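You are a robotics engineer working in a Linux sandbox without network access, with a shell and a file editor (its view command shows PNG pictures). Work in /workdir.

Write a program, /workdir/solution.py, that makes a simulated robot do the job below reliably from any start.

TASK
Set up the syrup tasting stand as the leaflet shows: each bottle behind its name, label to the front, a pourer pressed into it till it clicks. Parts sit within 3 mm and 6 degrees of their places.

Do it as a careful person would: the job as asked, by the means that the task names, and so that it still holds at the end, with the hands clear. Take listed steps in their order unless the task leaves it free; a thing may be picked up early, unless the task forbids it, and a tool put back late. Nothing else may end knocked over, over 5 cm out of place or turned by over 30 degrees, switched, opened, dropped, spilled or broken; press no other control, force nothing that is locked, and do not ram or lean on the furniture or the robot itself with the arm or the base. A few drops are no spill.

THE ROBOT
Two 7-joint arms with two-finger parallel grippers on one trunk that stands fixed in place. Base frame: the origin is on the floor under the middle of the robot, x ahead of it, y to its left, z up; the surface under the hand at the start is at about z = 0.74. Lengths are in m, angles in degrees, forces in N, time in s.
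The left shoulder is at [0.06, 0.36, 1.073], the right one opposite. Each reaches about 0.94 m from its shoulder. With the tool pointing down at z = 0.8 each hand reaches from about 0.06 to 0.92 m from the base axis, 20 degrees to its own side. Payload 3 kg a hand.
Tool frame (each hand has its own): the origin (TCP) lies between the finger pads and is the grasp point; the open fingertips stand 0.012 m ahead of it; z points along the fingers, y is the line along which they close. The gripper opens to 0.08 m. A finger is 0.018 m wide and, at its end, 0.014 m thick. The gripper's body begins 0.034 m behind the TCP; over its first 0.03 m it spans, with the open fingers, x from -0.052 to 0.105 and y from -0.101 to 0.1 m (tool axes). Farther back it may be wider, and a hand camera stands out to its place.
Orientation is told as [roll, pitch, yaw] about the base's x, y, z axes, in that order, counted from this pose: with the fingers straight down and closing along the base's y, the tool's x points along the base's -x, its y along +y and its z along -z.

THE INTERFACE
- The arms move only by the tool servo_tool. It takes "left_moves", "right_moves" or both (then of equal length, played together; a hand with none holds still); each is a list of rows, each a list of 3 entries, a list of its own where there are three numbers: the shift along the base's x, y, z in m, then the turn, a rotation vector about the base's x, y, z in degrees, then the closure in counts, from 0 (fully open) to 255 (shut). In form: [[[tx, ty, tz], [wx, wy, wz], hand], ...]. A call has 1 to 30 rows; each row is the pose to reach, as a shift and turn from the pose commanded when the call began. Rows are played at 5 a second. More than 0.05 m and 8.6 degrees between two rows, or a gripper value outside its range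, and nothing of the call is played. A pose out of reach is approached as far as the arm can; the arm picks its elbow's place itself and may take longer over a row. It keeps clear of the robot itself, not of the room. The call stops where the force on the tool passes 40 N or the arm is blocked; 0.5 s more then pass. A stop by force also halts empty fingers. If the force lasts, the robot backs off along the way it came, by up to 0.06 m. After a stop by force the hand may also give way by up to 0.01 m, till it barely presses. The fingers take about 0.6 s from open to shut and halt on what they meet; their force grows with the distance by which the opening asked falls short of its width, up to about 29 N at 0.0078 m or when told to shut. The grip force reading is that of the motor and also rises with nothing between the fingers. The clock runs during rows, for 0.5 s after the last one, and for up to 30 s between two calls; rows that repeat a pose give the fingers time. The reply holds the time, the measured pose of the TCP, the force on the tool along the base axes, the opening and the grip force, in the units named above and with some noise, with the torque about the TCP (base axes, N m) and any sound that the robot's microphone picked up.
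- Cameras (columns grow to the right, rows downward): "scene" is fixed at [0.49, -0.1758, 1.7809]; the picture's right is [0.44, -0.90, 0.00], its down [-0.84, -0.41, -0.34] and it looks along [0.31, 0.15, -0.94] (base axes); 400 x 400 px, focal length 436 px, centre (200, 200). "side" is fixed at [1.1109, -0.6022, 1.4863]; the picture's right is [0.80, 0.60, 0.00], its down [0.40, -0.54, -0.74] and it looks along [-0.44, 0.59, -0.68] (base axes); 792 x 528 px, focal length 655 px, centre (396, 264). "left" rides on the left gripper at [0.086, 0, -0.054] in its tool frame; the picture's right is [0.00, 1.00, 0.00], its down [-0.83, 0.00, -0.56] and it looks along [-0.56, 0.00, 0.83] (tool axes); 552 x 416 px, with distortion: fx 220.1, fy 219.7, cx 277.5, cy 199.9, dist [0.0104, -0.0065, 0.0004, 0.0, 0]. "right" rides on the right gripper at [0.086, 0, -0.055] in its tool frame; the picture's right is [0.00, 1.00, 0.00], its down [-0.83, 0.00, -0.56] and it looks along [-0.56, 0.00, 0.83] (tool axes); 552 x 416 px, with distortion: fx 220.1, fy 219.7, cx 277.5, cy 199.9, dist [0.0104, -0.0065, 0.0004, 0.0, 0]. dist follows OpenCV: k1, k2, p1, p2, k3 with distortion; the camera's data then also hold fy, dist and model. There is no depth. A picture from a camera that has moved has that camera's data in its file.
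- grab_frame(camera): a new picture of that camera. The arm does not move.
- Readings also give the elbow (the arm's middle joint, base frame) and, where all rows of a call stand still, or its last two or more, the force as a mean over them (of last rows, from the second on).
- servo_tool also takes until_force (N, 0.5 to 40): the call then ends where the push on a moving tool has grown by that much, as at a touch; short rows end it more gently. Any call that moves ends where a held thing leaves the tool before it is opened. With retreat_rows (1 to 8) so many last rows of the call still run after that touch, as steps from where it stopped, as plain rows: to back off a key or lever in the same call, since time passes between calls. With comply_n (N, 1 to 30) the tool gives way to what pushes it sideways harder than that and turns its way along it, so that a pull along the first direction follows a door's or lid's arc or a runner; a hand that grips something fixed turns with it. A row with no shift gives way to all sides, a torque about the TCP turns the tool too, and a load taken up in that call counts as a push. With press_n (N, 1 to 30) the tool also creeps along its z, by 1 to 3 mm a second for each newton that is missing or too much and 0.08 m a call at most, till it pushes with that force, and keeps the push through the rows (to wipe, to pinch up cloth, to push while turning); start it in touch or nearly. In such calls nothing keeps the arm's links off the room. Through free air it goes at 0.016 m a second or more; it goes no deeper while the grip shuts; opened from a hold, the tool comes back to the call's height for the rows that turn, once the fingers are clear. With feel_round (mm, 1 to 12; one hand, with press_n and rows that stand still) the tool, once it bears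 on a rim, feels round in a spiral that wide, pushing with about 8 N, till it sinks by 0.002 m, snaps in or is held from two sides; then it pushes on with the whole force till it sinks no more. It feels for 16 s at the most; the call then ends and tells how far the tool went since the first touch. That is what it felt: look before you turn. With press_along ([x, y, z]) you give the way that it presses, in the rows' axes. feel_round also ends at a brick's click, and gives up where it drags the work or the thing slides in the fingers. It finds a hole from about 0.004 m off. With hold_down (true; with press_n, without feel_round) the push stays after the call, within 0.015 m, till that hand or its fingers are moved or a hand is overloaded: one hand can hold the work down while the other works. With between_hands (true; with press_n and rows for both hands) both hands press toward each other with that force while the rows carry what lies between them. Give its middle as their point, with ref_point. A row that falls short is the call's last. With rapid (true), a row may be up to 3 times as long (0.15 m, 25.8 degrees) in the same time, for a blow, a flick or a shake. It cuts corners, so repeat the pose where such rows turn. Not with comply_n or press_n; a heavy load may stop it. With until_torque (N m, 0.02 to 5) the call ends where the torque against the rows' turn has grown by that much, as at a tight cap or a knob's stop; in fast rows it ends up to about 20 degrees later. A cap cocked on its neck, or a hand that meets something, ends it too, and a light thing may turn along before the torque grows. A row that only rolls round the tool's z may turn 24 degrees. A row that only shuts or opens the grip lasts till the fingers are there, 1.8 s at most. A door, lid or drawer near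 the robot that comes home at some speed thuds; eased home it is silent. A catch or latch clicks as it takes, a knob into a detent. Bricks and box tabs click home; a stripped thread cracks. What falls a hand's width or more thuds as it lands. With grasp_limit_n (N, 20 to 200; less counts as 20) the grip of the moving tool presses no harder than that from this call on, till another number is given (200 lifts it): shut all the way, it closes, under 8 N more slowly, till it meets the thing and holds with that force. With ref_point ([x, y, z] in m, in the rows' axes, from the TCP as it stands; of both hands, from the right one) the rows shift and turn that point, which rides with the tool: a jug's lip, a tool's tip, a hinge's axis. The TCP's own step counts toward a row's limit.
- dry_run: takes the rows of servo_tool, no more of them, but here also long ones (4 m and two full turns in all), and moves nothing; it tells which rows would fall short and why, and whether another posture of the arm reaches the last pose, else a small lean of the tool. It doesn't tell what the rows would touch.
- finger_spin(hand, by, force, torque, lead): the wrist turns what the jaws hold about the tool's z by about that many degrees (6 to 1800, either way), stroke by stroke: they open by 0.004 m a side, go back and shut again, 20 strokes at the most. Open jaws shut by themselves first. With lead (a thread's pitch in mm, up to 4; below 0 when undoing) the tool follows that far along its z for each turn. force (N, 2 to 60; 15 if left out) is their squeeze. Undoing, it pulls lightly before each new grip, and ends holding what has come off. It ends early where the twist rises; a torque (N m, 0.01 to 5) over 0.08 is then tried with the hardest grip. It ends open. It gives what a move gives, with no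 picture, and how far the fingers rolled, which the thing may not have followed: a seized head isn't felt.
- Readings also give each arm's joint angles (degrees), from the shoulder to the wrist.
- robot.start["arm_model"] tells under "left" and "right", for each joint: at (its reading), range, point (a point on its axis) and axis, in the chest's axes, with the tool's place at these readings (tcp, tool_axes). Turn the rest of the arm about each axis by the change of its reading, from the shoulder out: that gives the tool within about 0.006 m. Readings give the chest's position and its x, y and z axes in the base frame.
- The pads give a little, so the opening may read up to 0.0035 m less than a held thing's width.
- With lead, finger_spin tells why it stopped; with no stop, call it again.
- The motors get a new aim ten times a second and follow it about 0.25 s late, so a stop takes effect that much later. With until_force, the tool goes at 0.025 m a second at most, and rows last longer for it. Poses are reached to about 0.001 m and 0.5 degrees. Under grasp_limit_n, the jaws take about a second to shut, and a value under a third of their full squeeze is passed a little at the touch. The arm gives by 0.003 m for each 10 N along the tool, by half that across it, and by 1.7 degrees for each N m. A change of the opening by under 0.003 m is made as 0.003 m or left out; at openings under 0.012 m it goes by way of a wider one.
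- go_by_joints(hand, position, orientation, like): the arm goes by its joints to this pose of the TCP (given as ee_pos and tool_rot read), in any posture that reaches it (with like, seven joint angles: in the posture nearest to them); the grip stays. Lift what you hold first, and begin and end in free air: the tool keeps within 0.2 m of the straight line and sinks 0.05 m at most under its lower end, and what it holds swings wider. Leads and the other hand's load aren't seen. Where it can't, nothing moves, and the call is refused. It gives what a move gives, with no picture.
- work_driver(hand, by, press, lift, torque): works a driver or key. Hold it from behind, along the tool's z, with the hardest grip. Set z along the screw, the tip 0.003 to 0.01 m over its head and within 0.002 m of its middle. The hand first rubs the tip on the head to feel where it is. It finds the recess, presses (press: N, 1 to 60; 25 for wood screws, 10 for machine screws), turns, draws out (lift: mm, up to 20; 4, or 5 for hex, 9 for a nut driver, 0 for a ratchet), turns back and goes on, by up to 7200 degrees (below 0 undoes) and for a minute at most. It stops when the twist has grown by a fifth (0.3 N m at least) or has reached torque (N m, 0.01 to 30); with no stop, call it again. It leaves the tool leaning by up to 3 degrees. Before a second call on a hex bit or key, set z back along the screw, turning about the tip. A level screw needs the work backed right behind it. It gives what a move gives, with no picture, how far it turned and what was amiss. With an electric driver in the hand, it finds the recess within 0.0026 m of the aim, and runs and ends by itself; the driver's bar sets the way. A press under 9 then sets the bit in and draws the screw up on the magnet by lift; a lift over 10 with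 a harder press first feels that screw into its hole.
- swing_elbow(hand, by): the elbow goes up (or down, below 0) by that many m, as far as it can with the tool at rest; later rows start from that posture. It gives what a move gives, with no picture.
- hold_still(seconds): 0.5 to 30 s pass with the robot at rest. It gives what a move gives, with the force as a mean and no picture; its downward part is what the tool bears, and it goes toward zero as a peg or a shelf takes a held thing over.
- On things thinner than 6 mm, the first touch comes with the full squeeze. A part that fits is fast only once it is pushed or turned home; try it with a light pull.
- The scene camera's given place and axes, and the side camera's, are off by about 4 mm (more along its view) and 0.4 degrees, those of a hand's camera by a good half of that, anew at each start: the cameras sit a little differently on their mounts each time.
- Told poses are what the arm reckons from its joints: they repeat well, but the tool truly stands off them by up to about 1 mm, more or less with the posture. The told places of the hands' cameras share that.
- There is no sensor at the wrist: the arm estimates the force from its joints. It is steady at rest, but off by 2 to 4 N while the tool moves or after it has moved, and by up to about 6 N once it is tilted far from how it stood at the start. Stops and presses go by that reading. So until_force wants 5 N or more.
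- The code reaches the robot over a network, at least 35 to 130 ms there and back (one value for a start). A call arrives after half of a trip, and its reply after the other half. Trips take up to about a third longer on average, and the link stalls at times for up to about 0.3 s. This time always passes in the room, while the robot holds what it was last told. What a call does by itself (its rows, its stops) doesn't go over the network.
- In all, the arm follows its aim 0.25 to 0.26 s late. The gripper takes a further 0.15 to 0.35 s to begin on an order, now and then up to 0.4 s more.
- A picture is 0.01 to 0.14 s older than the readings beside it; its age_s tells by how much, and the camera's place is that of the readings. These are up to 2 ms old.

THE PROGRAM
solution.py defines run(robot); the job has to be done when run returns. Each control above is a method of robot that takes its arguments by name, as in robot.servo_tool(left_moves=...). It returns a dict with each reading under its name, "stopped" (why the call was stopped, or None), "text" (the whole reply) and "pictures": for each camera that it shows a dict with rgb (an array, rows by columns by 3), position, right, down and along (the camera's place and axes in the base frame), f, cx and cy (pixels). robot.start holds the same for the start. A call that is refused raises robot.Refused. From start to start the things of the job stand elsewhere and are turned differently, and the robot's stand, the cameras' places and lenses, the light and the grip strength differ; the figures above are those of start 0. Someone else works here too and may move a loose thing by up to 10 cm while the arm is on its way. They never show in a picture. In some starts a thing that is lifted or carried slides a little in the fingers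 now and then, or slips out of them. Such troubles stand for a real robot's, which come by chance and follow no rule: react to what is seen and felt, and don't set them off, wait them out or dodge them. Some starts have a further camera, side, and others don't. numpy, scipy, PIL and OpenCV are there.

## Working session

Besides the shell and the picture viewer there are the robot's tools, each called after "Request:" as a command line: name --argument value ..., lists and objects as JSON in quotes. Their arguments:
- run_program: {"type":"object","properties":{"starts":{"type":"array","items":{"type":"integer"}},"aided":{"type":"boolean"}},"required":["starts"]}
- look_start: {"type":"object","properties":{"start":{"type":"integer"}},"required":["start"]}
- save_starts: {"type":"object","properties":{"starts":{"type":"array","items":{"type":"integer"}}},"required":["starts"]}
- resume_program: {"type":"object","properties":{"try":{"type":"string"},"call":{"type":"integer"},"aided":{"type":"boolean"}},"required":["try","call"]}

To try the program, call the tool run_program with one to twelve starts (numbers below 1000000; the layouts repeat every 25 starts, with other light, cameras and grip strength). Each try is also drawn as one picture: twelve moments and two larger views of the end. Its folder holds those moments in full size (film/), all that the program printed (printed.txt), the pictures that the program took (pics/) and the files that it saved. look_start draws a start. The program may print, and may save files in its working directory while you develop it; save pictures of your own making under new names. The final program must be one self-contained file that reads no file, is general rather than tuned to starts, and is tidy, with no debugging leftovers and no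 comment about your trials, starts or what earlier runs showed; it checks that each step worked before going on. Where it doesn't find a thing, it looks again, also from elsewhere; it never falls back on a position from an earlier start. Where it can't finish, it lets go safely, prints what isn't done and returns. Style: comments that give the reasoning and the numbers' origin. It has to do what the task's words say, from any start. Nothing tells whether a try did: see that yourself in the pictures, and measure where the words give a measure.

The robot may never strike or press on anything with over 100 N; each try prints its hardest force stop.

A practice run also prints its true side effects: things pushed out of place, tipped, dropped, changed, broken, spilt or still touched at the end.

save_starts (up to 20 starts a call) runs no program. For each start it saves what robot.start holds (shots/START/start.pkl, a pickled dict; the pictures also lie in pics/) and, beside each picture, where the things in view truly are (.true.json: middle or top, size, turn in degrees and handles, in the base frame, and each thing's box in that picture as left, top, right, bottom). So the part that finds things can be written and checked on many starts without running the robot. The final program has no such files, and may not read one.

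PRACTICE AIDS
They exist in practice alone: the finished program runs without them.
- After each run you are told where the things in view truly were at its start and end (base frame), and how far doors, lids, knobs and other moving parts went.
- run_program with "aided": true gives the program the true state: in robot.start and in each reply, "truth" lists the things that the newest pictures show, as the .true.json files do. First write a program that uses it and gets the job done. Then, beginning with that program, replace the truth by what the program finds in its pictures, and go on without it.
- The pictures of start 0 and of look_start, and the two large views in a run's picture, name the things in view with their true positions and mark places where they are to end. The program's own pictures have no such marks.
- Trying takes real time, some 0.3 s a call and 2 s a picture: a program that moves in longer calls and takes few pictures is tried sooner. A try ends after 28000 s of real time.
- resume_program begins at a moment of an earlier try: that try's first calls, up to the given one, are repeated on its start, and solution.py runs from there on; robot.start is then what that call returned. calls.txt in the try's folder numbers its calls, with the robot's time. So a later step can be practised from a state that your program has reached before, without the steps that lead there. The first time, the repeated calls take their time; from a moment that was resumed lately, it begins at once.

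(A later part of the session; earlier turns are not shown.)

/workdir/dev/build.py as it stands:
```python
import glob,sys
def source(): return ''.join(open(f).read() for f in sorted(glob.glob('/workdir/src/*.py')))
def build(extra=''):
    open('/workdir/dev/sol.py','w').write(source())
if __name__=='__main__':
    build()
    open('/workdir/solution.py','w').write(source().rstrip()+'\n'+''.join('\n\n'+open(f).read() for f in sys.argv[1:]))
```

```bash
cd /workdir && cat src/50* src/60*
```

```text
# ---------------------------------------------------------------- the arms

TOOL_DOWN = np.diag([-1.0, 1.0, -1.0, 1.0])
# The hand cameras' places and axes in the tool frame, as the robot tells them.
MOUNTS = {'left': (85.5, 0, -54.3), 'right': (85.6, 0, -55.5)}
MOUNT_AXES = np.array([[0, -0.8268, -0.5625, 0], [1, 0, 0, 0], [0, -0.5625, 0.8268, 0], [0, 0, 0, 1]])
WIDE = 80.0
TOUCH = 7.0  # N; the force reading wanders by up to 4 N on the move


class Setback(Exception):
    """Something did not go as planned; looking again may put it right."""


class Slip(Setback):
    """The fingers have lost what they held."""


class Slid(Setback):
    """The fingers have caught what they held at another place."""


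def tool_pose(at, yaw=0.0, pitch=0.0, roll=0.0):
    """Fingers down, then leaning about the line of closing (pitch) or across it (roll), then turned."""
    return standing(*at, yaw) @ frame(turn=(roll, pitch, 0)) @ TOOL_DOWN


class Hand(Part):
    """One arm with its gripper and camera. What it carries is held by `jaws`, which take up any slide."""

    def __init__(self, robot, name):
        super().__init__(name, None)
        self.robot, self.side = robot, 1 if name == 'left' else -1
        self.shoulder = 1000 * np.add(robot.start['arm_model'][name]['point'][0], robot.start['chest position'])
        self.camera, self.mount = Camera(3.0, 0.25), frame(MOUNTS[name]) @ MOUNT_AXES
        self.jaws, self.load = Part('jaws', None, np.eye(4), self), None
        self.park = tool_pose((530, 560 * self.side, 1050))
        self.clicked = False
        self._read(robot.start)
        self.aim, self.asked = self.pose, self.opening

    def _read(self, reply):
        roll, pitch, yaw = reply[f'{self.name}_tool_rot']
        self.put(standing(*1000 * np.array(reply[f'{self.name}_ee_pos']), yaw)
                 @ frame(turn=pitch * Y) @ frame(turn=roll * X) @ TOOL_DOWN)
        self.opening, self.push = 1000 * reply[f'{self.name}_grip_width'], reply[f'{self.name}_force'][2]
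        self.elbow = 1000 * np.array(reply[f'{self.name}_elbow'])
        self.clicked |= any(line.startswith('heard') and ('snap' in line or 'click' in line)
                            for line in reply['text'].splitlines())

    def _wrists(self, poses):
        """Where the wrist lies (207 behind the TCP, 88 toward the shoulder), and the last joint's angle."""
        to_shoulder = np.einsum('pi,pij->pj', self.shoulder - poses[:, :3, 3], poses[:, :3, :3])
        local = 88 * unit(to_shoulder * (1, 1, 0)) - 207 * Z
        twist = self.side * np.degrees(np.arctan2(to_shoulder[:, 1], to_shoulder[:, 0]))
        return poses[:, :3, 3] + np.einsum('pij,pj->pi', poses[:, :3, :3], local), wrap(twist + 45) - 45

    def strain(self, poses):
        """0 for an easy pose, toward 1 near the arm's limits, infinite beyond them.

        Shoulder to wrist is 719 at most. The last joint spans -209 to 119, less what the elbow's swing takes."""
        wrists, twist = self._wrists(np.reshape(poses, (-1, 4, 4)))
        stretch, turn = (norm(wrists - self.shoulder) - 685) / 25, (np.abs(twist + 45) - 130) / 17
        strain = np.maximum(np.maximum(stretch, turn), 0)
        return np.where(strain > 1, np.inf, strain)

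    def body(self, poses, opening):
        """The boxes of fingers, hand, wrist and forearm at each of the poses."""
        poses = np.reshape(poses, (-1, 4, 4))
        wrists = self._wrists(poses)[0]

        def facing_shoulder(up):
            back = np.cross(np.cross(up, self.shoulder - wrists), up)
            frames = poses.copy()
            frames[:, :3] = np.stack([unit(back), np.cross(up, unit(back)), up, wrists], 2)
            return frames

        return ((finger_boxes(opening) + HAND).at(poses) + WRIST.at(facing_shoulder(-poses[:, :3, 2]))
                + FOREARMS[self.name].at(facing_shoulder(np.tile(Z, (len(poses), 1)))))

    def coordinates(self, pose):
        """A pose as x, y, z, yaw, pitch and roll, with the yaw unwound to suit the last joint."""
        upright = pose @ TOOL_DOWN
        up = upright[2, :3]
        lean = unit(np.cross(up, Z)) * lean_of(upright)
        offset = pose[:3, 3] - self.shoulder
        middle = np.degrees(np.arctan2(offset[1], offset[0])) - 45 * self.side
        yaw = middle + wrap(yaw_of(upright @ frame(turn=-lean)) - middle)
        return np.array([*pose[:3, 3], yaw, lean[1], lean[0]])

    @staticmethod
    def between(start, end, step, turn, ease=False):
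        """Poses from one set of coordinates to another, at most a step and a turn apart."""
        count = int(np.ceil(max(norm(end[:3] - start[:3]) / step, np.abs(end[3:] - start[3:]).sum() / turn, 1)))
        # Half steps at both ends spare the load a jerk.
        shares = np.r_[(np.arange(count) + 0.5) / count, 1] if ease else (np.arange(count) + 1) / count
        return [tool_pose(at[:3], *at[3:]) for at in start + shares[:, None] * (end - start)]

    def play(self, poses, **options):
        """Pass through the poses, five a second. False if the arm was stopped or fell short."""
        closure = int(np.clip(round(255 * (1 - self.asked / WIDE)), 0, 255))
        for first in range(0, len(poses), 22):
            chunk = poses[first:first + 22]
            rows = [[((pose - self.aim)[:3, 3] / 1000).tolist(), rotation_vector(pose @ inverse(self.aim)).tolist(),
                     closure] for pose in chunk]
            reply = self.robot.servo_tool(**{f'{self.name}_moves': rows}, **options)
            self._read(reply)
            # A press holds the tool back by 3 mm for each 10 N; more than that is a shortfall.
            behind = norm((self.pose - chunk[-1])[:3, 3]) > 7 + 0.4 * abs(self.push)
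            self.aim = self.pose if reply['stopped'] or behind else chunk[-1]
            if self.load and (self.opening < 1.5 or 'left the tool' in (reply['stopped'] or '')):
                self._read(self.robot.hold_still(seconds=1))
                if self.opening < 1.5:
                    dropped, self.load = self.load, None
                    dropped.put(dropped.pose)
                    dropped.lost = True
                    raise Slip(f'the {dropped.name} slipped out of the fingers')
                raise Slid(f'the {self.load.name} slid through the fingers')
            if reply['stopped'] or behind:
                return False
        return True

    def go(self, pose, step=40.0, turn=7.5, **options):
        """Go straight to a pose and settle there."""
        poses = self.between(self.coordinates(self.aim), self.coordinates(pose), step, turn, ease=True)
        return self.play(poses + poses[-1:], **options)

    def press(self, force, **options):
        """Push straight down with a force for two seconds, then take the load off again."""
        self.play([self.aim] * 10, press_n=force, press_along=[0, 0, -1], **options)
        self.ease_off()

    def ease_off(self):
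        """Take the spring out of the arm, which gives 0.3 mm for each newton."""
        for _ in range(3):
            self.aim = self.pose
            if self.push > 3:
                self.play([shifted(self.aim, 0.3 * (self.push - 1) * Z)] * 2)

    def raise_elbow(self):
        """The elbow wanders sideways as the hand turns; the model of the forearm has it at the top."""
        sideways = unit(np.cross(Z, self._wrists(self.pose[None])[0][0] - self.shoulder))
        for _ in range(3):
            if abs((self.elbow - self.shoulder) @ sideways) > 70:
                self._read(self.robot.swing_elbow(hand=self.name, by=0.2))
                self.aim = self.pose

    def grip(self, opening):
        self.asked = opening
        self.play([self.aim])

    def look(self):
        """A picture from the hand's camera, which also tells the tool's pose at that moment."""
        picture = self.robot.grab_frame(camera=self.name)['pictures'][self.name]
        view = View(picture, self.camera)
        self.aim = self.local = view.told @ inverse(self.mount)
        view.hide((finger_boxes(self.opening) + BODY_EDGE).grown(1.5).at(self.pose))
        return view


# ---------------------------------------------------------------- planning


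class Grasp:
    """A way to hold a part: the tool's pose in the part's frame, the opening before and after, and a cost."""

    def __init__(self, at, yaw, pitch, opening, width, cost, tip=np.eye(4), roll=0, stiff=True):
        self.hold = tool_pose(at, yaw, pitch, roll)
        self.stiff = stiff  # other grasps only serve to set a part down on the bare table
        self.tip = tip  # how the closing fingers tip the part over first
        self.opening, self.width, self.cost = opening, width, cost + (abs(pitch) / 20) ** 1.5


def dip(pitch):
    """How much lower than before a fingertip's corner comes when the tool leans."""
    return 9 * abs(np.sin(np.radians(pitch))) + 12 * (np.cos(np.radians(pitch)) - 1)


def grasps_for(name):
    """Leaning the tool about the line of closing adds reach and leaves the part upright."""
    square, slight, steep = range(0, 360, 90), (-20, -10, 0, 10, 20), (-30, -20, -10, 0, 10, 20, 30)
    product = itertools.product
    if name.endswith('bottle'):
        # The flat sides give a stiff hold. The neck suits any yaw, but the bottle can swing in it.
        return ([Grasp((0, 0, 69), yaw, pitch, 52, 38.5, 0) for yaw, pitch in product(square, slight)]
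                + [Grasp((0, 0, 95), yaw, pitch, 34, 20.8, 3, stiff=False)
                   for yaw, pitch in product(range(0, 360, 30), slight)])
    if name == 'pourer':
        # By the spout, the fingertips stand on the collar and press it home.
        return ([Grasp((0, 0, 41.5 + dip(pitch)), yaw, pitch, 16, 6, 0) for yaw, pitch in product((90, 270), slight)]
                + [Grasp((0, 0, 30), yaw, 0, 33, 20.5, 2.5) for yaw in range(0, 360, 30)])
    if name == 'post':
        return [Grasp((0, 0, z), yaw, pitch, 32, 17.5, (z - 152) / 50)
                for z, yaw, pitch in product((152, 163), square, steep)]
    if name == 'drip grid':
        # Leaning across the line of closing grips it askew, which is still good enough to bring it nearer.
        return ([Grasp((x, 0, 20 + dip(pitch)), yaw, pitch, 42, 29.4, (x / 45) ** 2)
                 for x, yaw, pitch in product(range(-60, 61, 30), (0, 180), slight)]
                + [Grasp((x, 0, 21 + dip(pitch)), yaw, pitch, 39, 30.5, 1.5 + (x / 45) ** 2, roll=roll, stiff=False)
                   for x, yaw, pitch, roll in product(range(-60, 61, 30), (0, 180), slight, (-11, 11))])
    if name == 'sign':
        # For more reach the sign is leant toward the robot, rest and all, about the rest's front edge.
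        return [Grasp((x, 0, 42), yaw, 0, 30 + 1.5 * lean, 3.5, (lean / 15) ** 1.5 + (x / 40) ** 2,
                      frame((0, -22, -5), (lean, 0, 0)) @ frame((0, 22, 5)))
                for x, yaw, lean in product((-40, 0, 40), (0, 180), (0, 6, 12, 17, 22))]
    # The base is slid by a rib between two pockets, an end wall, or the wall behind a pocket.
    holds = ([((x, 6, 28), 0, 27, 15) for x in (-84, -28, 28, 84)] + [((x, 6, 28), 0, 40, 27.4) for x in (-146, 146)]
             + [((x, 47, 28), 90, 54, 41.5) for x in POCKETS])
    return [Grasp(np.add(at, dip(pitch) * Z), 90 - across + yaw, pitch, opening, width, (at[0] / 110) ** 2 + across / 60)
            for (at, across, opening, width), yaw, pitch in product(holds, (0, 180), slight)]


class Seat:
    """A place for one of some parts, `depth` down in its holder; `turns` are the yaws at which it is right."""

    def __init__(self, name, parts, holder, local, depth, turns=(0,)):
        self.name, self.parts, self.holder, self.local, self.depth, self.turns = name, parts, holder, local, depth, turns

    def pose(self, turn=0):
        return (self.holder.pose if self.holder else np.eye(4)) @ self.local @ standing(0, 0, 0, turn)

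    @property
    def part(self):
        return next((part for part in self.parts if part.seat is self), None)


Move = collections.namedtuple('Move', 'cost hand part grasp seat turn')
AWKWARD = 3.0  # the cost from which a move is worth a detour
ABOVE_BOTTLES = TABLE + 115
HOVER = 22.0  # clearance above a part before taking it, and of a carried part above its seat


class Planner:
    """Chooses grasps and ways that the arms can reach and that touch nothing."""

    def __init__(self, scene, hands):
        self.scene, self.hands = scene, hands
        self.grasps = {part.name: grasps_for(part.name) for part in (
            scene.base, scene.grid, *scene.bottles, scene.pourers[0], scene.posts[0], scene.sign)}
        self.random, base = np.random.default_rng(0), scene.base
        # The leaflet's steps, in their order.
        self.steps = [
            [Seat('the drip grid in its trough', [scene.grid], base, standing(0, -43.5, 21), 5, (0, 180))],
            [Seat(f'the {bottle.name} in its pocket', [bottle], base, standing(x, 6, 13), 13)
             for bottle, x in zip(scene.bottles, POCKETS)],
            [Seat(f'a pourer in the {bottle.name}', scene.pourers, bottle, standing(0, 0, 83.5), 14.5)
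             for bottle in scene.bottles],
            [Seat(f'the {side} post in its socket', scene.posts, base, standing(x, 50, 6), 20, (0, 180))
             for side, x in zip(('left', 'right'), SOCKETS)],
            [Seat('the sign in the posts', [scene.sign], base, standing(0, 50, 153), 28, (0, 180))]]

    def open_seats(self):
        """The empty seats of the first step that has any."""
        return next((seats for step in self.steps if (seats := [seat for seat in step if not seat.part])), [])

    @staticmethod
    def rise(part, grasp):
        """How far the tool rises from a grasp till its fingertips are well above the part."""
        return part.shape.boxes.corners()[..., 2].max() - grasp.hold[2, 3] + 12 + HOVER

    def pick_poses(self, part, grasp):
        """The tool at the grasp, and backed off from it along the part's axis."""
        tipped = part.pose @ grasp.tip
        return tipped @ grasp.hold, tipped @ frame(self.rise(part, grasp) * Z) @ grasp.hold

    def clearance(self, hand, opening, low, high, obstacles):
        poses = [low + share * (high - low) for share in (0, 0.25, 0.5, 1)]
        return hand.body(poses, opening).gap(obstacles, 8.0)

    def best_move(self, part, seat):
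        """The cheapest way to bring a part to a seat, or None."""
        options = []
        grasps = [grasp for grasp in self.grasps[part.name] if grasp.stiff or not seat.holder]
        holds, tips = np.array([grasp.hold for grasp in grasps]), np.array([grasp.tip for grasp in grasps])
        raised = frame((seat.depth + HOVER) * Z)
        for hand, turn in itertools.product(self.hands, seat.turns):
            strain = np.max([hand.strain(up @ place @ holds)
                             for place in (part.pose @ tips, seat.pose(turn)) for up in (np.eye(4), raised)], 0)
            options += [Move(grasp.cost + 1.5 * strain[k] + turn / 600, hand, part, grasp, seat, turn)
                        for k, grasp in enumerate(grasps) if np.isfinite(strain[k])]
        # The part itself, and the surface that it stands in, may come nearer than other things.
        best, near = None, seat.holder.boxes if seat.holder else Boxes()
        rest = self.scene.obstacles(part, exactly=seat.holder) + TABLE_TOP
        for move in sorted(options, key=lambda move: move.cost):
            if best and move.cost >= best.cost:
                break
            hand, grasp, target = move.hand, move.grasp, seat.pose(move.turn)
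            ends = ((*self.pick_poses(part, grasp), part.boxes),
                    (target @ grasp.hold, raised @ target @ grasp.hold, part.shape.boxes.at(target)))
            gap = min(min(self.clearance(hand, grasp.opening, low, high, rest),
                          8.0 if self.clearance(hand, grasp.opening, low, high, own + near) > 0.5 else 0)
                      for low, high, own in ends)
            cost = move.cost + 1.5 * ramp(gap, 6, 2)
            if gap >= 2 and (not best or cost < best.cost):
                best = move._replace(cost=cost)
        return best

    def can_take(self, part):
        return self.best_move(part, Seat('where it is', [], None, part.pose, 0)) is not None

    def next_move(self, seats):
        """An easy move for one of the seats, or else the least hard. Far seats first: they need most room."""
        best = None
        for seat in sorted(seats, key=lambda seat: -seat.pose()[0, 3]):
            for part in (part for part in seat.parts if part.known and not part.seat):
                move = self.best_move(part, seat)
                if move and move.cost < 1.2:
                    return move
                if move and (not best or move.cost < best.cost):
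                    best = move
        return best

    @contextlib.contextmanager
    def imagining(self):
        """Whatever is changed in the scene meanwhile is put back."""
        saved = [dict(vars(part)) for part in self.scene.parts]
        try:
            yield
        finally:
            for part, state in zip(self.scene.parts, saved):
                vars(part).update(state)

    def set_aside(self, part, keep_free=Boxes(), seat=None):
        """A move to a free spot on the table, from where the part can go on to the seat if one is given."""
        scene, rated = self.scene, []
        spots = np.array(list(itertools.product(np.arange(scene.front_edge + 40, 820, 20), range(-560, 561, 20))))
        others = scene.obstacles(part) + keep_free
        wanted = yaw_of(seat.pose()) if seat else -90
        footprint = np.vstack([part.shape.boxes.corners()[0] * (share, 1, 0) for share in (1, 0.6, 0.2)])
        for turn in (0, -45, 45, -90, 90):
            points = spots[:, None] + apply(standing(0, 0, 0, wanted + turn), footprint)[:, :2]
            room = np.minimum(others.room(points), scene.beyond_edge().room(points) + 10).min(1)
            costs = (norm(spots - part.pose[:2, 3]) / 300 + np.abs(spots[:, 0] - 640) / 200
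                     + 2 * ramp(room, 60, 30) + abs(turn) / 90)
            rated += [(costs[k], standing(*spots[k], TABLE, wanted + turn)) for k in np.nonzero(room > 30)[0]]
        best = (12.0, None)
        for cost, pose in sorted(rated, key=lambda entry: entry[0])[:400:4]:
            if cost < best[0] and (move := self.best_move(part, Seat('a free spot', [], None, pose, 0))):
                cost += move.cost
                if seat:
                    with self.imagining():
                        part.put(pose)
                        onward = self.best_move(part, seat)
                    cost += onward.cost if onward and onward.cost < AWKWARD else np.inf
                best = min(best, (cost, move), key=lambda entry: entry[0])
        return best[1]

    def rehearse(self, limit=np.inf):
        """The cost of the rest of the job. A seat out of reach counts the more, the sooner it is due."""
        cost, loose = 0.0, self.scene.loose()
        with self.imagining():
            while cost < limit and (seats := self.open_seats()):
                move = self.next_move(seats)
                if not move:
                    seat = seats[0]
                    part = next(part for part in seat.parts if not part.seat)
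                    # A part that can be taken at all can be set aside and taken anew.
                    spare = part.lost or part in loose and self.can_take(part)
                    part.put(seat.pose())
                    move = spare and self.best_move(part, seat)
                    cost += 2.5 if move else 30 if cost else 100
                if move:
                    part, seat, cost = move.part, move.seat, cost + move.cost
                part.put(seat.pose(), seat.holder, seat)
        return cost

    def slides(self):
        """A lattice of base poses (x, y, yaw), the effort of sliding there, and each one's predecessor."""
        scene, here = self.scene, self.scene.base.pose
        axes = [at + step * np.arange(min(0, (low - at) // step), max(0, (high - at) // step) + 1)
                for at, step, low, high in ((here[0, 3], 12, scene.front_edge + 70, 930), (here[1, 3], 12, -270, 200),
                                            (wrap(yaw_of(here) + 90) - 90, 6, -200, 20))]
        lattice = np.stack(np.meshgrid(*axes, indexing='ij'), -1)
        footprint = np.array(list(itertools.product(np.linspace(-160, 160, 13), np.linspace(-68, 68, 6), [0])))
        spots = lattice[..., None, :2] + [apply(standing(0, 0, 0, yaw), footprint)[:, :2] for yaw in axes[2]]
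        # Fixed things have to be passed; loose ones can be set aside first. A corner may overhang a little.
        fixed = np.minimum(scene.obstacles(scene.base, *scene.loose()).room(spots),
                           scene.beyond_edge().at(frame(-40 * X)).room(spots)).min(-1)
        loose = together(part.boxes for part in scene.loose()).room(spots).min(-1)
        toll = 1 + (22 / np.maximum(fixed, 0.5)) ** 3 + 4 * ramp(loose, 25, 10)
        index, links = np.arange(toll.size).reshape(toll.shape), []
        for step in itertools.product((-1, 0, 1), repeat=3):
            ends = [index[tuple(slice(max(0, k * sign), size + min(0, k * sign)) for k, size in zip(step, toll.shape))]
                    for sign in (-1, 1)]
            links.append(np.reshape([12 * norm(np.array(step)) * toll.ravel()[ends[1]], *ends], (3, -1)))
        weights, *ends = np.hstack(links)
        start = norm(lattice - (*here[:2, 3], wrap(yaw_of(here) + 90) - 90)).argmin()
        graph = coo_matrix((weights, np.array(ends, int)), (toll.size, toll.size))
        return lattice.reshape(-1, 3), *dijkstra(graph, indices=start, return_predecessors=True)

    def base_way(self):
        """Poses through which to slide the base so that the rest of the job is easier, and what is in their way."""
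        scene, base = self.scene, self.scene.base
        places, efforts, previous = self.slides()
        xs, ys, yaws = places.T
        cos, sin = np.cos(np.radians(yaws)), np.sin(np.radians(yaws))
        # At the end the base has to lie wholly on the table.
        costs = 2 + efforts / 400 + np.maximum(scene.front_edge + 8 + 160 * np.abs(cos) + 68 * np.abs(sin) - xs, 0)
        # For a first ranking, both arms should reach every pocket with the tool upright.
        ranks = costs + sum((np.maximum(np.hypot(xs + cos * x - hand.shoulder[0], ys + sin * x - hand.shoulder[1])
                                        - 775, 0) / 60) ** 1.5 for x in POCKETS for hand in self.hands)
        best, takeable = (self.rehearse(), None), set(filter(self.can_take, scene.loose()))
        for _ in range(25):
            goal = ranks.argmin()
            ranks[norm(places - places[goal]) < 25] = np.inf
            nodes = [goal]
            while previous[nodes[0]] >= 0:
                nodes.insert(0, previous[nodes[0]])
            way = [standing(x, y, TABLE, yaw) for x, y, yaw in places[nodes]]
            swept = base.shape.boxes.at(way)
            blockers = [part for part in scene.loose()
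                        if swept.gap(part.boxes) < min(12, base.boxes.gap(part.boxes) - 1)]
            if len(way) < 2 or swept.gap(scene.obstacles(base, *scene.loose())) < 2 or not takeable >= {*blockers}:
                continue
            with self.imagining():
                for part in blockers:
                    part.lost = True
                if sum(len(leg) for _, _, leg in self.handles(way)) == len(way) - 1:
                    base.put(way[-1])
                    cost = costs[goal] + self.rehearse(best[0] - costs[goal])
                    best = min(best, (cost, (way, blockers)), key=lambda entry: entry[0])
        return best[1]

    def handles(self, way):
        """Split the base's way into legs, each with the hand and grasp that get furthest along it."""
        base = self.scene.base
        others, poses, legs = self.scene.obstacles(base), np.array(way), []
        load = together(part.boxes for part in self.scene.members(base) if part is not base).at(inverse(base.pose))
        while len(poses) > 1 and len(legs) < 3:
            options = []
            for hand, grasp in itertools.product(self.hands, self.grasps[base.name]):
                strains = np.maximum.accumulate(hand.strain(poses @ grasp.hold))
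                options += [(grasp.cost + 1.5 * strains[end] + 4 * (end < len(poses) - 1) - 6 * end / len(poses),
                             end, hand, grasp) for end in range(len(poses) - 1, 0, -3) if np.isfinite(strains[end])]
            for _, end, hand, grasp in sorted(options, key=lambda option: option[0])[:80]:
                tools = poses[:end + 1] @ grasp.hold
                if hand.body(grasp.hold, grasp.opening).gap(load) >= 3 and hand.body(
                        [*tools, shifted(tools[0], 40 * Z)], grasp.opening).gap(others) >= 8:
                    break
            else:
                break
            legs.append((hand, grasp, poses[1:end + 1]))
            poses = poses[end:]
        return legs

    def route(self, hand, start, goal, carried, obstacles, margin):
        """The shortest of many tried ways that keeps the margin, as tool poses; None if none does."""
        opening = 20.0 if len(carried.halves) else WIDE

        def room(poses):
            return (hand.body(poses, opening) + carried.at(poses)).gap(obstacles, margin)

        a, b = hand.coordinates(start), hand.coordinates(goal)
        at_ends = room([start]), room([goal])
        if at_ends[1] < 2:
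            return None
        ways = [[a, b]]
        for top in max(a[2], b[2]) + np.arange(0, 260, 20):
            ways.append([a, np.r_[a[:2], top, a[3:]], np.r_[b[:2], top, b[3:]], b])
        for count in (1, 2) * 150:
            vias = a + np.sort(self.random.uniform(-0.2, 1.2, (count, 6)).clip(0, 1), 0) * (b - a)
            vias[:, :2] += self.random.normal(0, 45, (count, 2))
            vias[:, 3] += self.random.normal(0, 15, count)
            vias[:, 2] += self.random.uniform(0, 200)
            ways.append([a, *vias, b])
        strain, hanging = max(1, hand.strain(start)[0]), carried.corners()[..., 2].max(initial=12)

        def length(way):
            # Someone may move a bottle at any time, so ways that pass above their height are preferred.
            legs, heights = np.diff(way, axis=0), np.array(way)[:, 2] - hanging
            low = ramp(np.minimum(heights[1:], heights[:-1]), ABOVE_BOTTLES, ABOVE_BOTTLES - 15)
            return norm(legs[:, :3]).sum() + np.abs(legs[:, 3]).sum() + 30 * len(way) + 3 * low @ norm(legs[:, :2])

        for way in sorted(ways, key=length):
            poses = np.array([pose for leg in itertools.pairwise(way) for pose in hand.between(*leg, 12, 5)])
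            # Next to its ends a way cannot be asked to have more room than they have.
            away = [norm(poses[:, :3, 3] - end[:3, 3]) for end in (start, goal)]
            near = np.minimum(*away) < 40
            if (hand.strain(poses[away[0] > 30]) <= strain).all() and all(
                    room(poses[pick]) >= least - 0.5
                    for pick, least in ((~near, margin), (near, min(at_ends))) if pick.any()):
                return [tool_pose(at[:3], *at[3:]) for at in way[1:]]
        return None

    def vantages(self, points, normal, hands, earlier=()):
        """Hands and tool poses from which the points would show well, facing `normal`, the best first."""
        middle, obstacles, rated = np.mean(points, 0), self.scene.obstacles() + TABLE_TOP, []
        for hand, yaw, pitch, height, slant in itertools.product(
                hands, range(0, 360, 20), (0, 20), (140, 190, 250, 320), (15, 28, 40)):
            eye = middle + apply(standing(0, 0, height, yaw), -height * np.tan(np.radians(slant + pitch)) * X)
            pose = tool_pose((0, 0, 0), yaw, -pitch)
            pose[:3, 3] = eye - apply(pose, hand.mount[:3, 3])
            if not hand.strain(pose)[0] < 0.7:
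                continue
            x, y, z = apply(inverse(pose @ hand.mount), points).T
            # The part of the picture that the fingers leave free.
            shown = (np.abs(x) < 1.1 * z) & (y < 0.22 * z) & (y > -0.8 * z) & ~obstacles.cut(eye, points).any(1)
            novelty = min([ramp(norm(eye - other), 0, 200) for other in earlier], default=1)
            score = shown.mean() ** 2 * novelty * min(unit(eye - middle) @ normal, 0.65) / (norm(eye - middle) + 200)
            rated.append((score, hand, pose))
        for score, hand, pose in sorted(rated, key=lambda entry: -entry[0]):
            if score > 0 and hand.body(pose, WIDE).gap(obstacles) >= 20:
                yield hand, pose
```

```bash
cd /workdir && cat src/70* dev/tail.py dev/plansim.py dev/all.sh
```

```text
# ---------------------------------------------------------------- the job

# Doubts for fits, in mm and degrees: a part that sits in a seat, and one in the fingers (tool axes).
SEATED = (2, 2, 2, 1.5, 1.5, 3)
FIRM = (1.0, 0.15, 0.4, 0.02, 0.3, 0.1)
SLID = (0.7, 0.2, 6, 0.02, 4, 0.3)


class Job:
    def __init__(self, robot):
        self.scene, self.robot = Scene(), robot
        self.hands = [Hand(robot, 'left'), Hand(robot, 'right')]
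        self.planner = Planner(self.scene, self.hands)
        self.base_spot = None  # where the base was when it was last judged to lie well

    # ---- getting about

    def travel(self, hand, goal):
        """Bring a hand to a pose by a free way, the other hand standing aside."""
        for other in self.hands:
            if other is not hand and goal is not hand.park and norm((other.pose - other.park)[:3, 3]) > 10:
                self.travel(other, other.park)
        carried = hand.load.boxes.at(inverse(hand.pose)) if hand.load else Boxes()
        obstacles = self.scene.obstacles(hand) + TABLE_TOP
        for margin in (20.0, 8.0):
            way = self.planner.route(hand, hand.aim, goal, carried, obstacles, margin)
            if way:
                break
        else:
            raise Setback(f'the {hand.name} hand has no free way')
        for pose in way:
            if not hand.go(pose):
                raise Setback(f'the {hand.name} hand was stopped on its way')
            hand.raise_elbow()

    def look_at(self, points, normal, earlier=()):
        """A picture of some points, from a place unlike those of the earlier pictures."""
        hands = [hand for hand in self.hands if not hand.load]
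        for hand, pose in itertools.islice(
                self.planner.vantages(points, normal, hands, [view.eye for view in earlier]), 5):
            try:
                self.travel(hand, pose)
            except Setback:
                continue
            hand.grip(WIDE)
            return hand.look()
        raise Setback('there is no place to look from')

    # ---- finding things

    def sweep(self, hand):
        """Five pictures from well above the tallest part. The turns let the camera's mount be solved for."""
        views = []
        hand.asked = WIDE
        for x, y, z, yaw in ((660, 480, 1000, -75), (620, 300, 1020, 0), (660, 30, 1000, 68),
                             (660, 30, 1000, -15), (660, 30, 1000, -105)):
            self.travel(hand, tool_pose((x, y * hand.side, z), yaw * hand.side))
            views.append(hand.look())
        return views

    def calibrate(self, hand, view):
        """The pads stand at known places in their own camera's picture, which ties the camera to the TCP."""
        pads = Part('pads', pads_shape(), view.told @ inverse(hand.mount))
        fit([view.unhidden()], [pads], {pads: (0.1, 0.1, 0.1, 0.05, 0.05, 0.05)}, [hand.camera], (4, 3, 2, 2))

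    def survey(self):
        scene, cameras = self.scene, [hand.camera for hand in self.hands]
        sweeps = [self.sweep(hand) for hand in self.hands]
        views = sweeps[0] + sweeps[1]
        if not scene.find(scene.base, Floorplan(views)):
            raise Setback('the base is nowhere to be seen')
        # The base alone brings the cameras to within a millimetre, near enough to find the pads' edges.
        fit(views, scene.parts, {scene.base: ON_TABLE}, cameras, (8, 6, 4, 3, 2), noise=10)
        for hand, sweep in zip(self.hands, sweeps):
            for view in sweep[1:4]:
                self.calibrate(hand, view)
        plan = Floorplan(views)
        for part in scene.parts:
            if part.holder is None:
                scene.find(part, plan)
        found = {part: NUDGED for part in scene.parts if part.holder is None and part.known}
        fit(views, scene.parts, found, cameras, (2, 2), noise=5)
        scene.front_edge = plan.front_edge()
        self.find_lost(views)

    def find_lost(self, views=()):
        """Find again whatever is missing: from two new places near where it was, then in a full sweep."""
        scene, views = self.scene, list(views)
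        for part in scene.parts:
            if not part.lost:
                continue
            if part.local is not None:
                around = part.pose[:3, 3] * (1, 1, 0) + [(x, y, TABLE + 100) for x in (-70, 70) for y in (-90, 90)]
                while len(views) < 2 or not any(view.sees(around).all() for view in views[-2:]) and len(views) < 6:
                    views.append(self.look_at(around, Z, views))
                    scene.watch(views[-1])
                if scene.find(part, Floorplan(views)):
                    continue
            views += [view for hand in self.hands if not hand.load for view in self.sweep(hand)]
            if not scene.find(part, Floorplan(views)):
                raise Setback(f'the {part.name} is nowhere to be seen')
        for bottle in [bottle for bottle in scene.bottles if bottle in scene.unread]:
            self.find_label(bottle, views)

    def find_label(self, bottle, views):
        """Look at a bottle's sides till it is clear which has the label."""
        scene, extra = self.scene, []
        while scene.read_label(bottle, views + extra) < 0.9:
            if len(extra) == 4:
                raise Setback(f'the label of the {bottle.name} does not show')
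            faces = [bottle.pose @ standing(0, 0, 0, 90 * quarter)
                     for quarter in np.argsort(-scene.label_votes(bottle, views + extra))[:2]]
            face = min(faces, key=lambda face: -face[0, 1]) if len(extra) % 2 == 0 else max(faces, key=lambda face: -face[0, 1])
            extra.append(self.look_at(apply(face, [(x, -22, 40) for x in (-14, 0, 14)]), -face[:3, 1], extra))
            scene.watch(extra[-1])
        scene.unread.discard(bottle)

    # ---- handling

    def take(self, hand, part, grasp):
        """Close the fingers on a part, after a look from above the bottles' height and one from close by."""
        scene = self.scene
        hand.asked = WIDE
        high = self.planner.pick_poses(part, grasp)[1]
        goal = shifted(high, max(0, ABOVE_BOTTLES + 12 - high[2, 3]) * Z)
        for _ in range(4):
            self.travel(hand, goal)
            scene.watch(hand.look(), part)
            if any(other.lost for other in scene.parts):
                raise Setback('something has been moved')
            low, goal = self.planner.pick_poses(part, grasp)
            if norm((goal - hand.pose)[:3, 3]) < 8:
                break
        hand.asked = grasp.opening
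        hand.go(goal)
        hand.grip(grasp.opening)
        if hand.go(low, step=5, until_force=TOUCH):
            hand.grip(0)
            if abs(hand.opening - grasp.width) < 2.5:
                # The pads centre the part and square it up; along them it stays where it stood.
                off = inverse(hand.pose) @ low
                held = frame(off[:3, 3] * (1, 0, 1), rotation_vector(off) * Y) @ inverse(grasp.hold)
                hand.load, hand.jaws.local = part, np.eye(4)
                part.put(hand.pose @ held, hand.jaws)
                return goal
            hand.grip(grasp.opening)
        hand.go(goal, step=10)
        grasp.cost += 1
        raise Setback(f'the fingers did not get hold of the {part.name}')

    def release(self, hand, part, grasp):
        """Open the fingers and draw them straight up."""
        hand.load = None
        hand.grip(grasp.opening)
        hand.go(shifted(hand.aim, self.planner.rise(part, grasp) * Z), step=12)

    def slide_base(self):
        """Slide the base to where the arms reach all of it, if that helps. True if anything was done."""
        scene, planner, base = self.scene, self.planner, self.scene.base
        way, blockers = planner.base_way() or ((), ())
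        for part in blockers:
            move = planner.set_aside(part, base.shape.boxes.at(way))
            if not move:
                raise Setback(f'there is no room to set the {part.name} aside')
            self.fill(move)
        for hand, grasp, poses in planner.handles(way):
            self.take(hand, base, grasp)
            hand.load = None
            base.put(flat(base.pose))
            hold = inverse(base.pose) @ hand.pose
            # The arm is springy: aiming 3 higher takes 10 N, the base's weight, off the table.
            hand.go(shifted(hand.aim, 3 * Z))
            for count, pose in enumerate(poses):
                # If friction turns the base between the pads, it prises them apart: time for a new grip.
                free = hand.go(shifted(pose @ hold, 3 * Z), step=6, turn=3, until_force=15)
                if not free or hand.opening > grasp.width + 1.2:
                    break
            hand.go(shifted(hand.aim, -3 * Z))
            base.put(flat(hand.pose @ inverse(hold)))
            self.release(hand, base, grasp)
            self.inspect()
            if not free or count == 0 < len(poses) - 1:
                grasp.cost += 1
                raise Setback('the base does not slide as it should')
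            if norm(base.boxes.corners() - base.shape.boxes.at(poses[-1]).corners()).max() > 15:
                return self.slide_base() or True
        return bool(way)

    def measure(self, hand, seat):
        """From above the seat, find both the seat and the carried part in one picture."""
        view, jaws, before = hand.look(), hand.jaws, hand.jaws.local

        def attempt(drop, doubt, reaches):
            jaws.local = before @ frame(drop * Z)
            count, share = fit([view], self.scene.parts, {jaws: doubt}, reaches=reaches, noise=1.5)[hand.load]
            return count * share, jaws.local, hand.load.boxes.corners()

        # The part may have slid down or swung between the pads; a fit that says so has to be clearly better.
        firm = attempt(0, FIRM, (4, 3, 2, 2))
        slid = max((attempt(drop, SLID, (8, 5, 3, 2, 2)) for drop in (0, 7, 14, 21, 28)), key=lambda entry: entry[0])
        jaws.local = (slid if slid[0] > 1.08 * firm[0] + 3 and norm(slid[2] - firm[2]).max() > 2 else firm)[1]
        self.scene.watch(view, seat.holder)

    def insert(self, hand, seat, turn):
        """Lower the carried part into a seat, feeling for the hole if it stands on the rim."""
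        part = hand.load

        def tool(height):
            return shifted(seat.pose(turn), height * Z) @ inverse(part.pose) @ hand.pose

        def above():
            return (part.pose - seat.pose(turn))[2, 3]

        for _ in range(6):
            with contextlib.suppress(Slid):
                self.travel(hand, tool(seat.depth + HOVER))
            self.measure(hand, seat)
            if any(other.lost for other in self.scene.parts):
                self.find_lost()
                continue
            if norm((tool(seat.depth + HOVER) - hand.pose)[:3, 3]) > 8:
                continue
            if hand.go(tool(seat.depth + 4), step=5, until_force=TOUCH):
                # Slowly past the rim: a stop takes effect a quarter of a second late.
                hand.go(tool(-5), step=1.7, until_force=TOUCH)
            if seat.holder and above() > 0.3 * seat.depth:
                # A post's foot sticks on the rim while its top is led round, so it is only pressed.
                on_rim = above() > seat.depth - 4 and part.name != 'post'
                hand.press(12, **({'feel_round': 3} if on_rim else {}))
            if above() < (0.4 * seat.depth if seat.holder else 8):
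                return
            hand.ease_off()
            hand.go(shifted(hand.pose, (seat.depth + HOVER - above()) * Z), step=8)
        raise Setback(f'the {part.name} does not go into its place')

    def fill(self, move):
        """Bring a part to its seat."""
        hand, part, seat = move.hand, move.part, move.seat
        high = self.take(hand, part, move.grasp)
        try:
            hand.go(high, step=8)
        except Slid:
            self.measure(hand, seat)
        hand.clicked = False
        self.insert(hand, seat, move.turn)
        for _ in range(2):
            if part.name == 'pourer' and not hand.clicked:
                hand.press(30)
        hand.ease_off()
        part.put(seat.pose(move.turn), seat.holder, seat if seat.holder else None)
        self.release(hand, part, move.grasp)

    def inspect(self):
        """Look at the stand from two sides, and unseat in the mind whatever is not in its place."""
        scene, views = self.scene, []
        top = max(part.boxes.corners()[..., 2].max() for part in scene.members(scene.base)) - TABLE
        points = apply(scene.base.pose, list(itertools.product((-150, 0, 150), (-70, 40), (28, top + 4))))
        for _ in range(2):
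            views.append(self.look_at(points, unit(Z - scene.base.pose[:3, 1]), views))
            scene.watch(views[-1], scene.base)
        if not scene.base.known:
            return
        seated = [part for part in scene.parts if part.seat]
        report = fit(views, scene.parts, {scene.base: NUDGED, **dict.fromkeys(seated, SEATED)})
        for part in seated:
            part.local = part.nominal

    def advance(self, seats):
        """Do the next thing toward filling the open seats of a step."""
        scene, planner = self.scene, self.planner
        move = planner.next_move(seats)
        # The grid goes in before the base is slid, if it can: that clears the front of the table.
        judged = self.base_spot is not None and np.abs(self.base_spot - scene.base.boxes.corners()).max() < 20
        if not judged and not (move and move.part is scene.grid):
            moved = self.slide_base()
            self.base_spot = scene.base.boxes.corners() if scene.grid.seat or not moved else None
            if moved:
                return
        if not move or move.cost > AWKWARD:
            detours = (planner.set_aside(part, seat=seat) for seat in seats for part in seat.parts if part in scene.loose())
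            move = next(filter(None, detours), move)
        if move:
            self.fill(move)
        elif not self.slide_base():
            raise Setback(f'there is no way to put {seats[0].name}')
        if all(seat.part for seat in seats):
            self.inspect()

    def work(self):
        self.survey()
        setbacks = 0
        while (seats := self.planner.open_seats()) and setbacks < 12:
            try:
                self.find_lost()
                self.advance(seats)
            except Setback as setback:
                print(f'Setback: {setback}.')
                setbacks += 1
                if isinstance(setback, Slip) or any(hand.load for hand in self.hands):
                    for part in self.scene.parts:
                        if part.lost:
                            around = part.pose[:3, 3] * (1, 1, 0) + [(x, y, TABLE + 60) for x in (-70, 70) for y in (-90, 90)]
                            views = []
                            for _ in range(3):
                                views.append(self.look_at(around, Z, views))
                    return
        for hand in self.hands:
            self.travel(hand, hand.park)


def run(robot):
    job = Job(robot)
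    job.work()
    missing = [seat.name for step in job.planner.steps for seat in step if not seat.part]
    print('Not done: ' + ', '.join(missing) + '.' if missing else 'The stand is set up.')
# ======== development logging (not part of the final program)
import pickle as _pk, time as _time, traceback as _tb, functools as _ft
np.set_printoptions(precision=1, suppress=True, linewidth=220)
_LOG = open('log.txt', 'w'); _S = dict(n=0, depth=0, clock=0, truth={}, calls=0, job=None)
def L(*a): print(f"[{_S['calls']:4d} {_S['clock']:6.1f}]", '  ' * _S['depth'], *a, file=_LOG, flush=True)
def _p(pose): return f'({pose[0,3]:.1f},{pose[1,3]:.1f},{pose[2,3]:.1f} y{yaw_of(pose):.1f} l{lean_of(pose):.1f})'
def _t(pose): return _p(pose @ TOOL_DOWN)
def _name(a):
    if isinstance(a, Part): return a.name
    if isinstance(a, Seat): return a.name
    if isinstance(a, Grasp): return f'G{_t(a.hold)}w{a.width}'
    if isinstance(a, Move): return f'{a.hand.name} {a.part.name} {_name(a.grasp)} turn {a.turn} cost {a.cost:.1f}'
    if isinstance(a, np.ndarray) and a.shape == (4, 4): return _t(a) if a[2, 2] < 0 else _p(a)
    if isinstance(a, (bool, int, float, str, np.floating, np.bool_)) or a is None: return str(a)
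    return '.'
def _wrap(cls, name):
    if not hasattr(cls, name): return
    f = getattr(cls, name)
    def g(self, *a, **k):
        L(name, *map(_name, a)); _S['depth'] += 1; t = _time.process_time()
        try:
            r = f(self, *a, **k)
            if r is not None and _name(r) != '.' or _time.process_time() - t > 3: L('=', _name(r), f'{_time.process_time()-t:.1f}s')
            return r
        except Setback as e:
            L('!', e); raise
        finally: _S['depth'] -= 1
    setattr(cls, name, g)
for _n in [n for n in vars(Job) if not n.startswith('_') and n not in ('calibrate', 'travel', 'work')]: _wrap(Job, _n)
for _n in ('find', 'read_label'): _wrap(Scene, _n)
for _n in ('base_way', 'set_aside'): _wrap(Planner, _n)
_KEY = {'base': 'stand base', 'drip grid': 'drip grid', 'pourer': 'syrup pourer', 'post': 'sign post', 'sign': 'tasting sign'}
def _true(part):
    key = _KEY.get(part.name, part.name.split()[0] + ' taster' if 'bottle' in part.name else part.name)
    T = [t for t in _S['truth'] if key in t['name']]
    if not T: return ''
    c = part.shape.boxes.corners().reshape(-1, 3); mid = apply(part.pose, [0, 0, (c[:, 2].max() + c[:, 2].min()) / 2])
    t = min(T, key=lambda t: norm(1000 * np.array(t['centre']) - mid))
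    return f"{mid - 1000 * np.array(t['centre'])} {wrap(yaw_of(part.pose) - t['yaw']):.1f} t{t.get('tilt', 0)}"
def _draw(v, parts):
    im = cv2.resize(np.clip(v.rgb[..., ::-1] * 200, 0, 255).astype(np.uint8), None, fx=2, fy=2, interpolation=cv2.INTER_CUBIC)
    parts = [p for p in parts if p.known]
    for p in parts:
        pts, g, off, cl = v.edges(p, together(o.boxes.grown(1) for o in parts if o is not p), 2)
        for uv, o, c in zip(v.pixels(pts), off, cl):
            col = (0, 255, 0) if abs(o) < 1 and c > .3 else (0, 0, 255) if c > .3 else (255, 128, 0)
            cv2.circle(im, tuple(int(round(x * 16)) for x in (uv + .5) * 2 - .5), 12, col, -1, cv2.LINE_AA, 4)
    return np.ascontiguousarray(im[::-1, ::-1])
def _state():
    job = _S['job']; P = job.scene.parts; H = P + [h.jaws for h in job.hands]
    seats = [s for st in job.planner.steps for s in st]
    return dict(parts=[(p.name, p.local, H.index(p.holder) if p.holder else None, p.lost, seats.index(p.seat) if p.seat in seats else None) for p in P],
                hands=[(h.local, h.jaws.local, h.opening, P.index(h.load) if h.load else None, h.camera.correction, h.camera.information) for h in job.hands],
                unread=[P.index(b) for b in job.scene.unread], edge=job.scene.front_edge)
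_fit = fit
def fit(views, parts, loose, *a, **k):
    before = {p: p.pose for p in loose}
    r = _fit(views, parts, loose, *a, **k)
    if parts[0].name != 'pads':
        def one(p):
            d = inverse(before[p]) @ p.pose; n, s = np.array([r[q] for q in r if q.within(p)] or [(0, 0)]).T
            q = _S['job'].hands[0].load or _S['job'].hands[1].load if p.name == 'jaws' else p
            return f'{p.name} d{d[:3,3]}{rotation_vector(d)} n{n.sum():.0f} s{n @ s / max(1, n.sum()):.2f} E{_true(q)}' if n.sum() else ''
        L(f'fit {len(views)}v #{getattr(views[-1], "n", "")}:', *[f"\n{' ' * 22}{s}" if len(loose) > 1 else s for s in map(one, loose) if s])
    return r
_look = Hand.look
def _look2(self):
    v = _look(self); v.n = _S['n'] = _S['n'] + 1
    pic = _S['last']['pictures'][self.name]
    _pk.dump(dict(pictures={self.name: pic}, truth=_S['truth'], state=_state()), open(f'v{v.n:03d}.pkl', 'wb'))
    L(f'look #{v.n} {self.name} {_t(self.pose)} open {self.opening:.1f}')
    return v
Hand.look = _look2
class _Robot:
    def __init__(self, r): self._r = r; self.start = r.start
    def __getattr__(self, n):
        f = getattr(self._r, n)
        def g(**k):
            r = f(**k); _S['calls'] += 1; _S['last'] = r; _S['clock'] = r.get('clock', _S['clock'])
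            if n == 'grab_frame': _S['truth'] = r.get('truth') or []
            elif n not in ('dry_run', 'hold_still'):
                h = k.get('hand') or ('left' if 'left_moves' in k else 'right'); rows = k.get(h + '_moves', [])
                L(f"> {n[:5]} {h[0]} {len(rows)}r", {a: b for a, b in k.items() if 'moves' not in a and a != 'hand'} or '', 1000 * np.array(r[h + '_ee_pos']), np.array(r[h + '_tool_rot']),
                  'F', np.array(r[h + '_force']), f"w{1000 * r[h + '_grip_width']:.1f}", 'q', np.round(r[h + '_joint angles']).astype(int), r['stopped'] or '',
                  *[l for l in r['text'].splitlines() if l.startswith('heard')])
                if 'press_n' in k or n == 'swing_elbow' and not _S.get('swung'): _S['swung'] = _S.get('swung') or n == 'swing_elbow'; L('TEXT', ' | '.join(l for l in r['text'].splitlines() if not l.startswith(('left_', 'right_', 'chest', 'clock'))))
            return r
        return g
_init = Job.__init__
def _init2(self, robot): _init(self, robot); _S['job'] = self
Job.__init__ = _init2
_run = run
def run(robot):
    try: _run(_Robot(robot))
    except Exception: L(_tb.format_exc()); print(_tb.format_exc()[-600:])
    L('end'); _pk.dump(_state(), open('end.pkl', 'wb'))
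import sys;sys.path.insert(0,'/workdir/dev')
from pt import *
import geo,types
LEAF={0:(930,274,-86),2:(945,253,-104),4:(996,406,-90),8:(915,280,-98),11:(1011,253,-102),13:(975,298,-74),1:(933,370,-84),3:(975,292,-92),6:(939,427,-100),9:(930,334,-84),12:(978,361,-80),16:(963,274,-84)}
def make(s):
    robot=types.SimpleNamespace(start=geo.start(s));job=Job(robot);S=job.scene;T=geo.truth(s)
    def of(n): return [t for t in T if n in t['name']]
    def pose(t): return standing(t['centre'][0]*1000,t['centre'][1]*1000,740,t['yaw'])
    S.base.put(pose(of('base')[0]));S.grid.put(pose(of('grid')[0]))
    for b in S.bottles:b.put(pose(of(b.name.split()[0])[0]))
    P=of('syrup');c=np.mean([t['centre'] for t in P],0);S.pourer_block.put(pose(dict(centre=c,yaw=P[0]['yaw']))@frame((0,5,0)))
    P=of('sign post');S.post_block.put(pose(dict(centre=np.mean([t['centre'] for t in P],0),yaw=P[0]['yaw'])))
    S.rest.put(pose(of('tasting sign')[0]))
    if s in LEAF: S.leaflet.put(standing(*LEAF[s][:2],740,LEAF[s][2]))
    else: S.leaflet.put(S.rest.pose@frame((-50,85,0)))
    S.unread=set();S.front_edge=531.
    for h in job.hands:h.aim=h.local=h.park
    return job
def sim(s,job=None):
    job=job or make(s);S=job.scene;P=job.planner;log=[];t0=time.time()
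    def goto(hand,goal):
        carried=hand.load.boxes.at(inverse(hand.pose)) if hand.load else Boxes()
        for m in(20.,8.):
            way=P.route(hand,hand.pose,goal,carried,S.obstacles(hand)+TABLE_TOP,m)
            if way:break
        hand.aim=hand.local=goal
        return '!!!' if not way else ('' if m==20 else '~')
    def fill(move):
        h,p,g,seat=move.hand,move.part,move.grasp,move.seat
        for o in job.hands:
            if o is not h:o.aim=o.local=o.park
        low,high=P.pick_poses(p,g);a=goto(h,high);h.load=p;p.put(high@inverse(g.hold),h.jaws)
        a+=goto(h,shifted(seat.pose(move.turn),(seat.depth+HOVER)*Z)@g.hold)
        h.load=None;p.put(seat.pose(move.turn),seat.holder,seat if seat.holder else None);h.aim=h.local=shifted(p.pose@g.hold,P.rise(p,g)*Z)
        log.append(('' if seat.holder else 'PARK-')+f'{p.name[:3]}{h.name[0].upper()}{move.cost:.1f}'+('n' if g.width==20.8 else 'c' if g.width==20.5 else '')+a)
    def slide():
        t=time.time();r=P.base_way()
        if not r: return False
        way,blockers=r;t=time.time()-t
        for b in blockers:
            m=P.set_aside(b,S.base.shape.boxes.at(way))
            if not m: log.append('NOPARK');return False
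            fill(m)
        legs=P.handles(way);old=S.base.pose;S.base.put(legs[-1][2][-1])
        log.append(f'BASE({old[0,3]:.0f},{old[1,3]:.0f},{yaw_of(old):.0f})>({S.base.pose[0,3]:.0f},{S.base.pose[1,3]:.0f},{yaw_of(S.base.pose):.0f})'+''.join(f'[{h.name[0]}{g.width:.0f}:{g.cost:.1f}]' for h,g,l in legs)+f'{t:.0f}s');return True
    due=True
    for _ in range(30):
        if not (seats:=P.open_seats()):break
        move=P.next_move(seats)
        if due and not(move and move.part is S.grid):
            due=False
            if slide():due=S.grid.seat is None;continue
        if not move or move.cost>AWKWARD: move=next((m for seat in seats if seat.parts[0] in S.loose() and (m:=P.set_aside(seat.parts[0],seat=seat))),move)
        if move: fill(move)
        elif not slide(): log.append('FAIL '+seats[0].name);break
    print(s,f'{time.time()-t0:.0f}s',' '.join(log),flush=True);return job
if __name__=='__main__':
    for s in map(int,sys.argv[1:]): sim(s)
cd /workdir; export OMP_NUM_THREADS=1 OPENBLAS_NUM_THREADS=1
(python3 dev/plansim.py 0 2 4 6 8 10 12 14 16 18 20 22 24 > /tmp/p0.txt 2>&1 & sleep 2; python3 dev/plansim.py 1 3 5 7 9 11 13 15 17 19 21 23 > /tmp/p1.txt 2>&1; wait); sort -n /tmp/p0.txt /tmp/p1.txt | sed -E 's/ ?(lem|ros|min|gra|car)L0\.[0-9]//g; s/ (pou|pos)[RL]0\.[0-9]//g'
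```

```bash
cd /workdir && python3 dev/build.py dev/tail.py && python3 -c "import ast;ast.parse(open('solution.py').read())" && ls runs | tail -8; df -h /workdir | tail -1
```

```text
012_start5
012_start7
013_start0
013_start10
013_start3
013_start4
013_start5
013_start7
/dev/vda        252G  2.4G   79G   3% /
```

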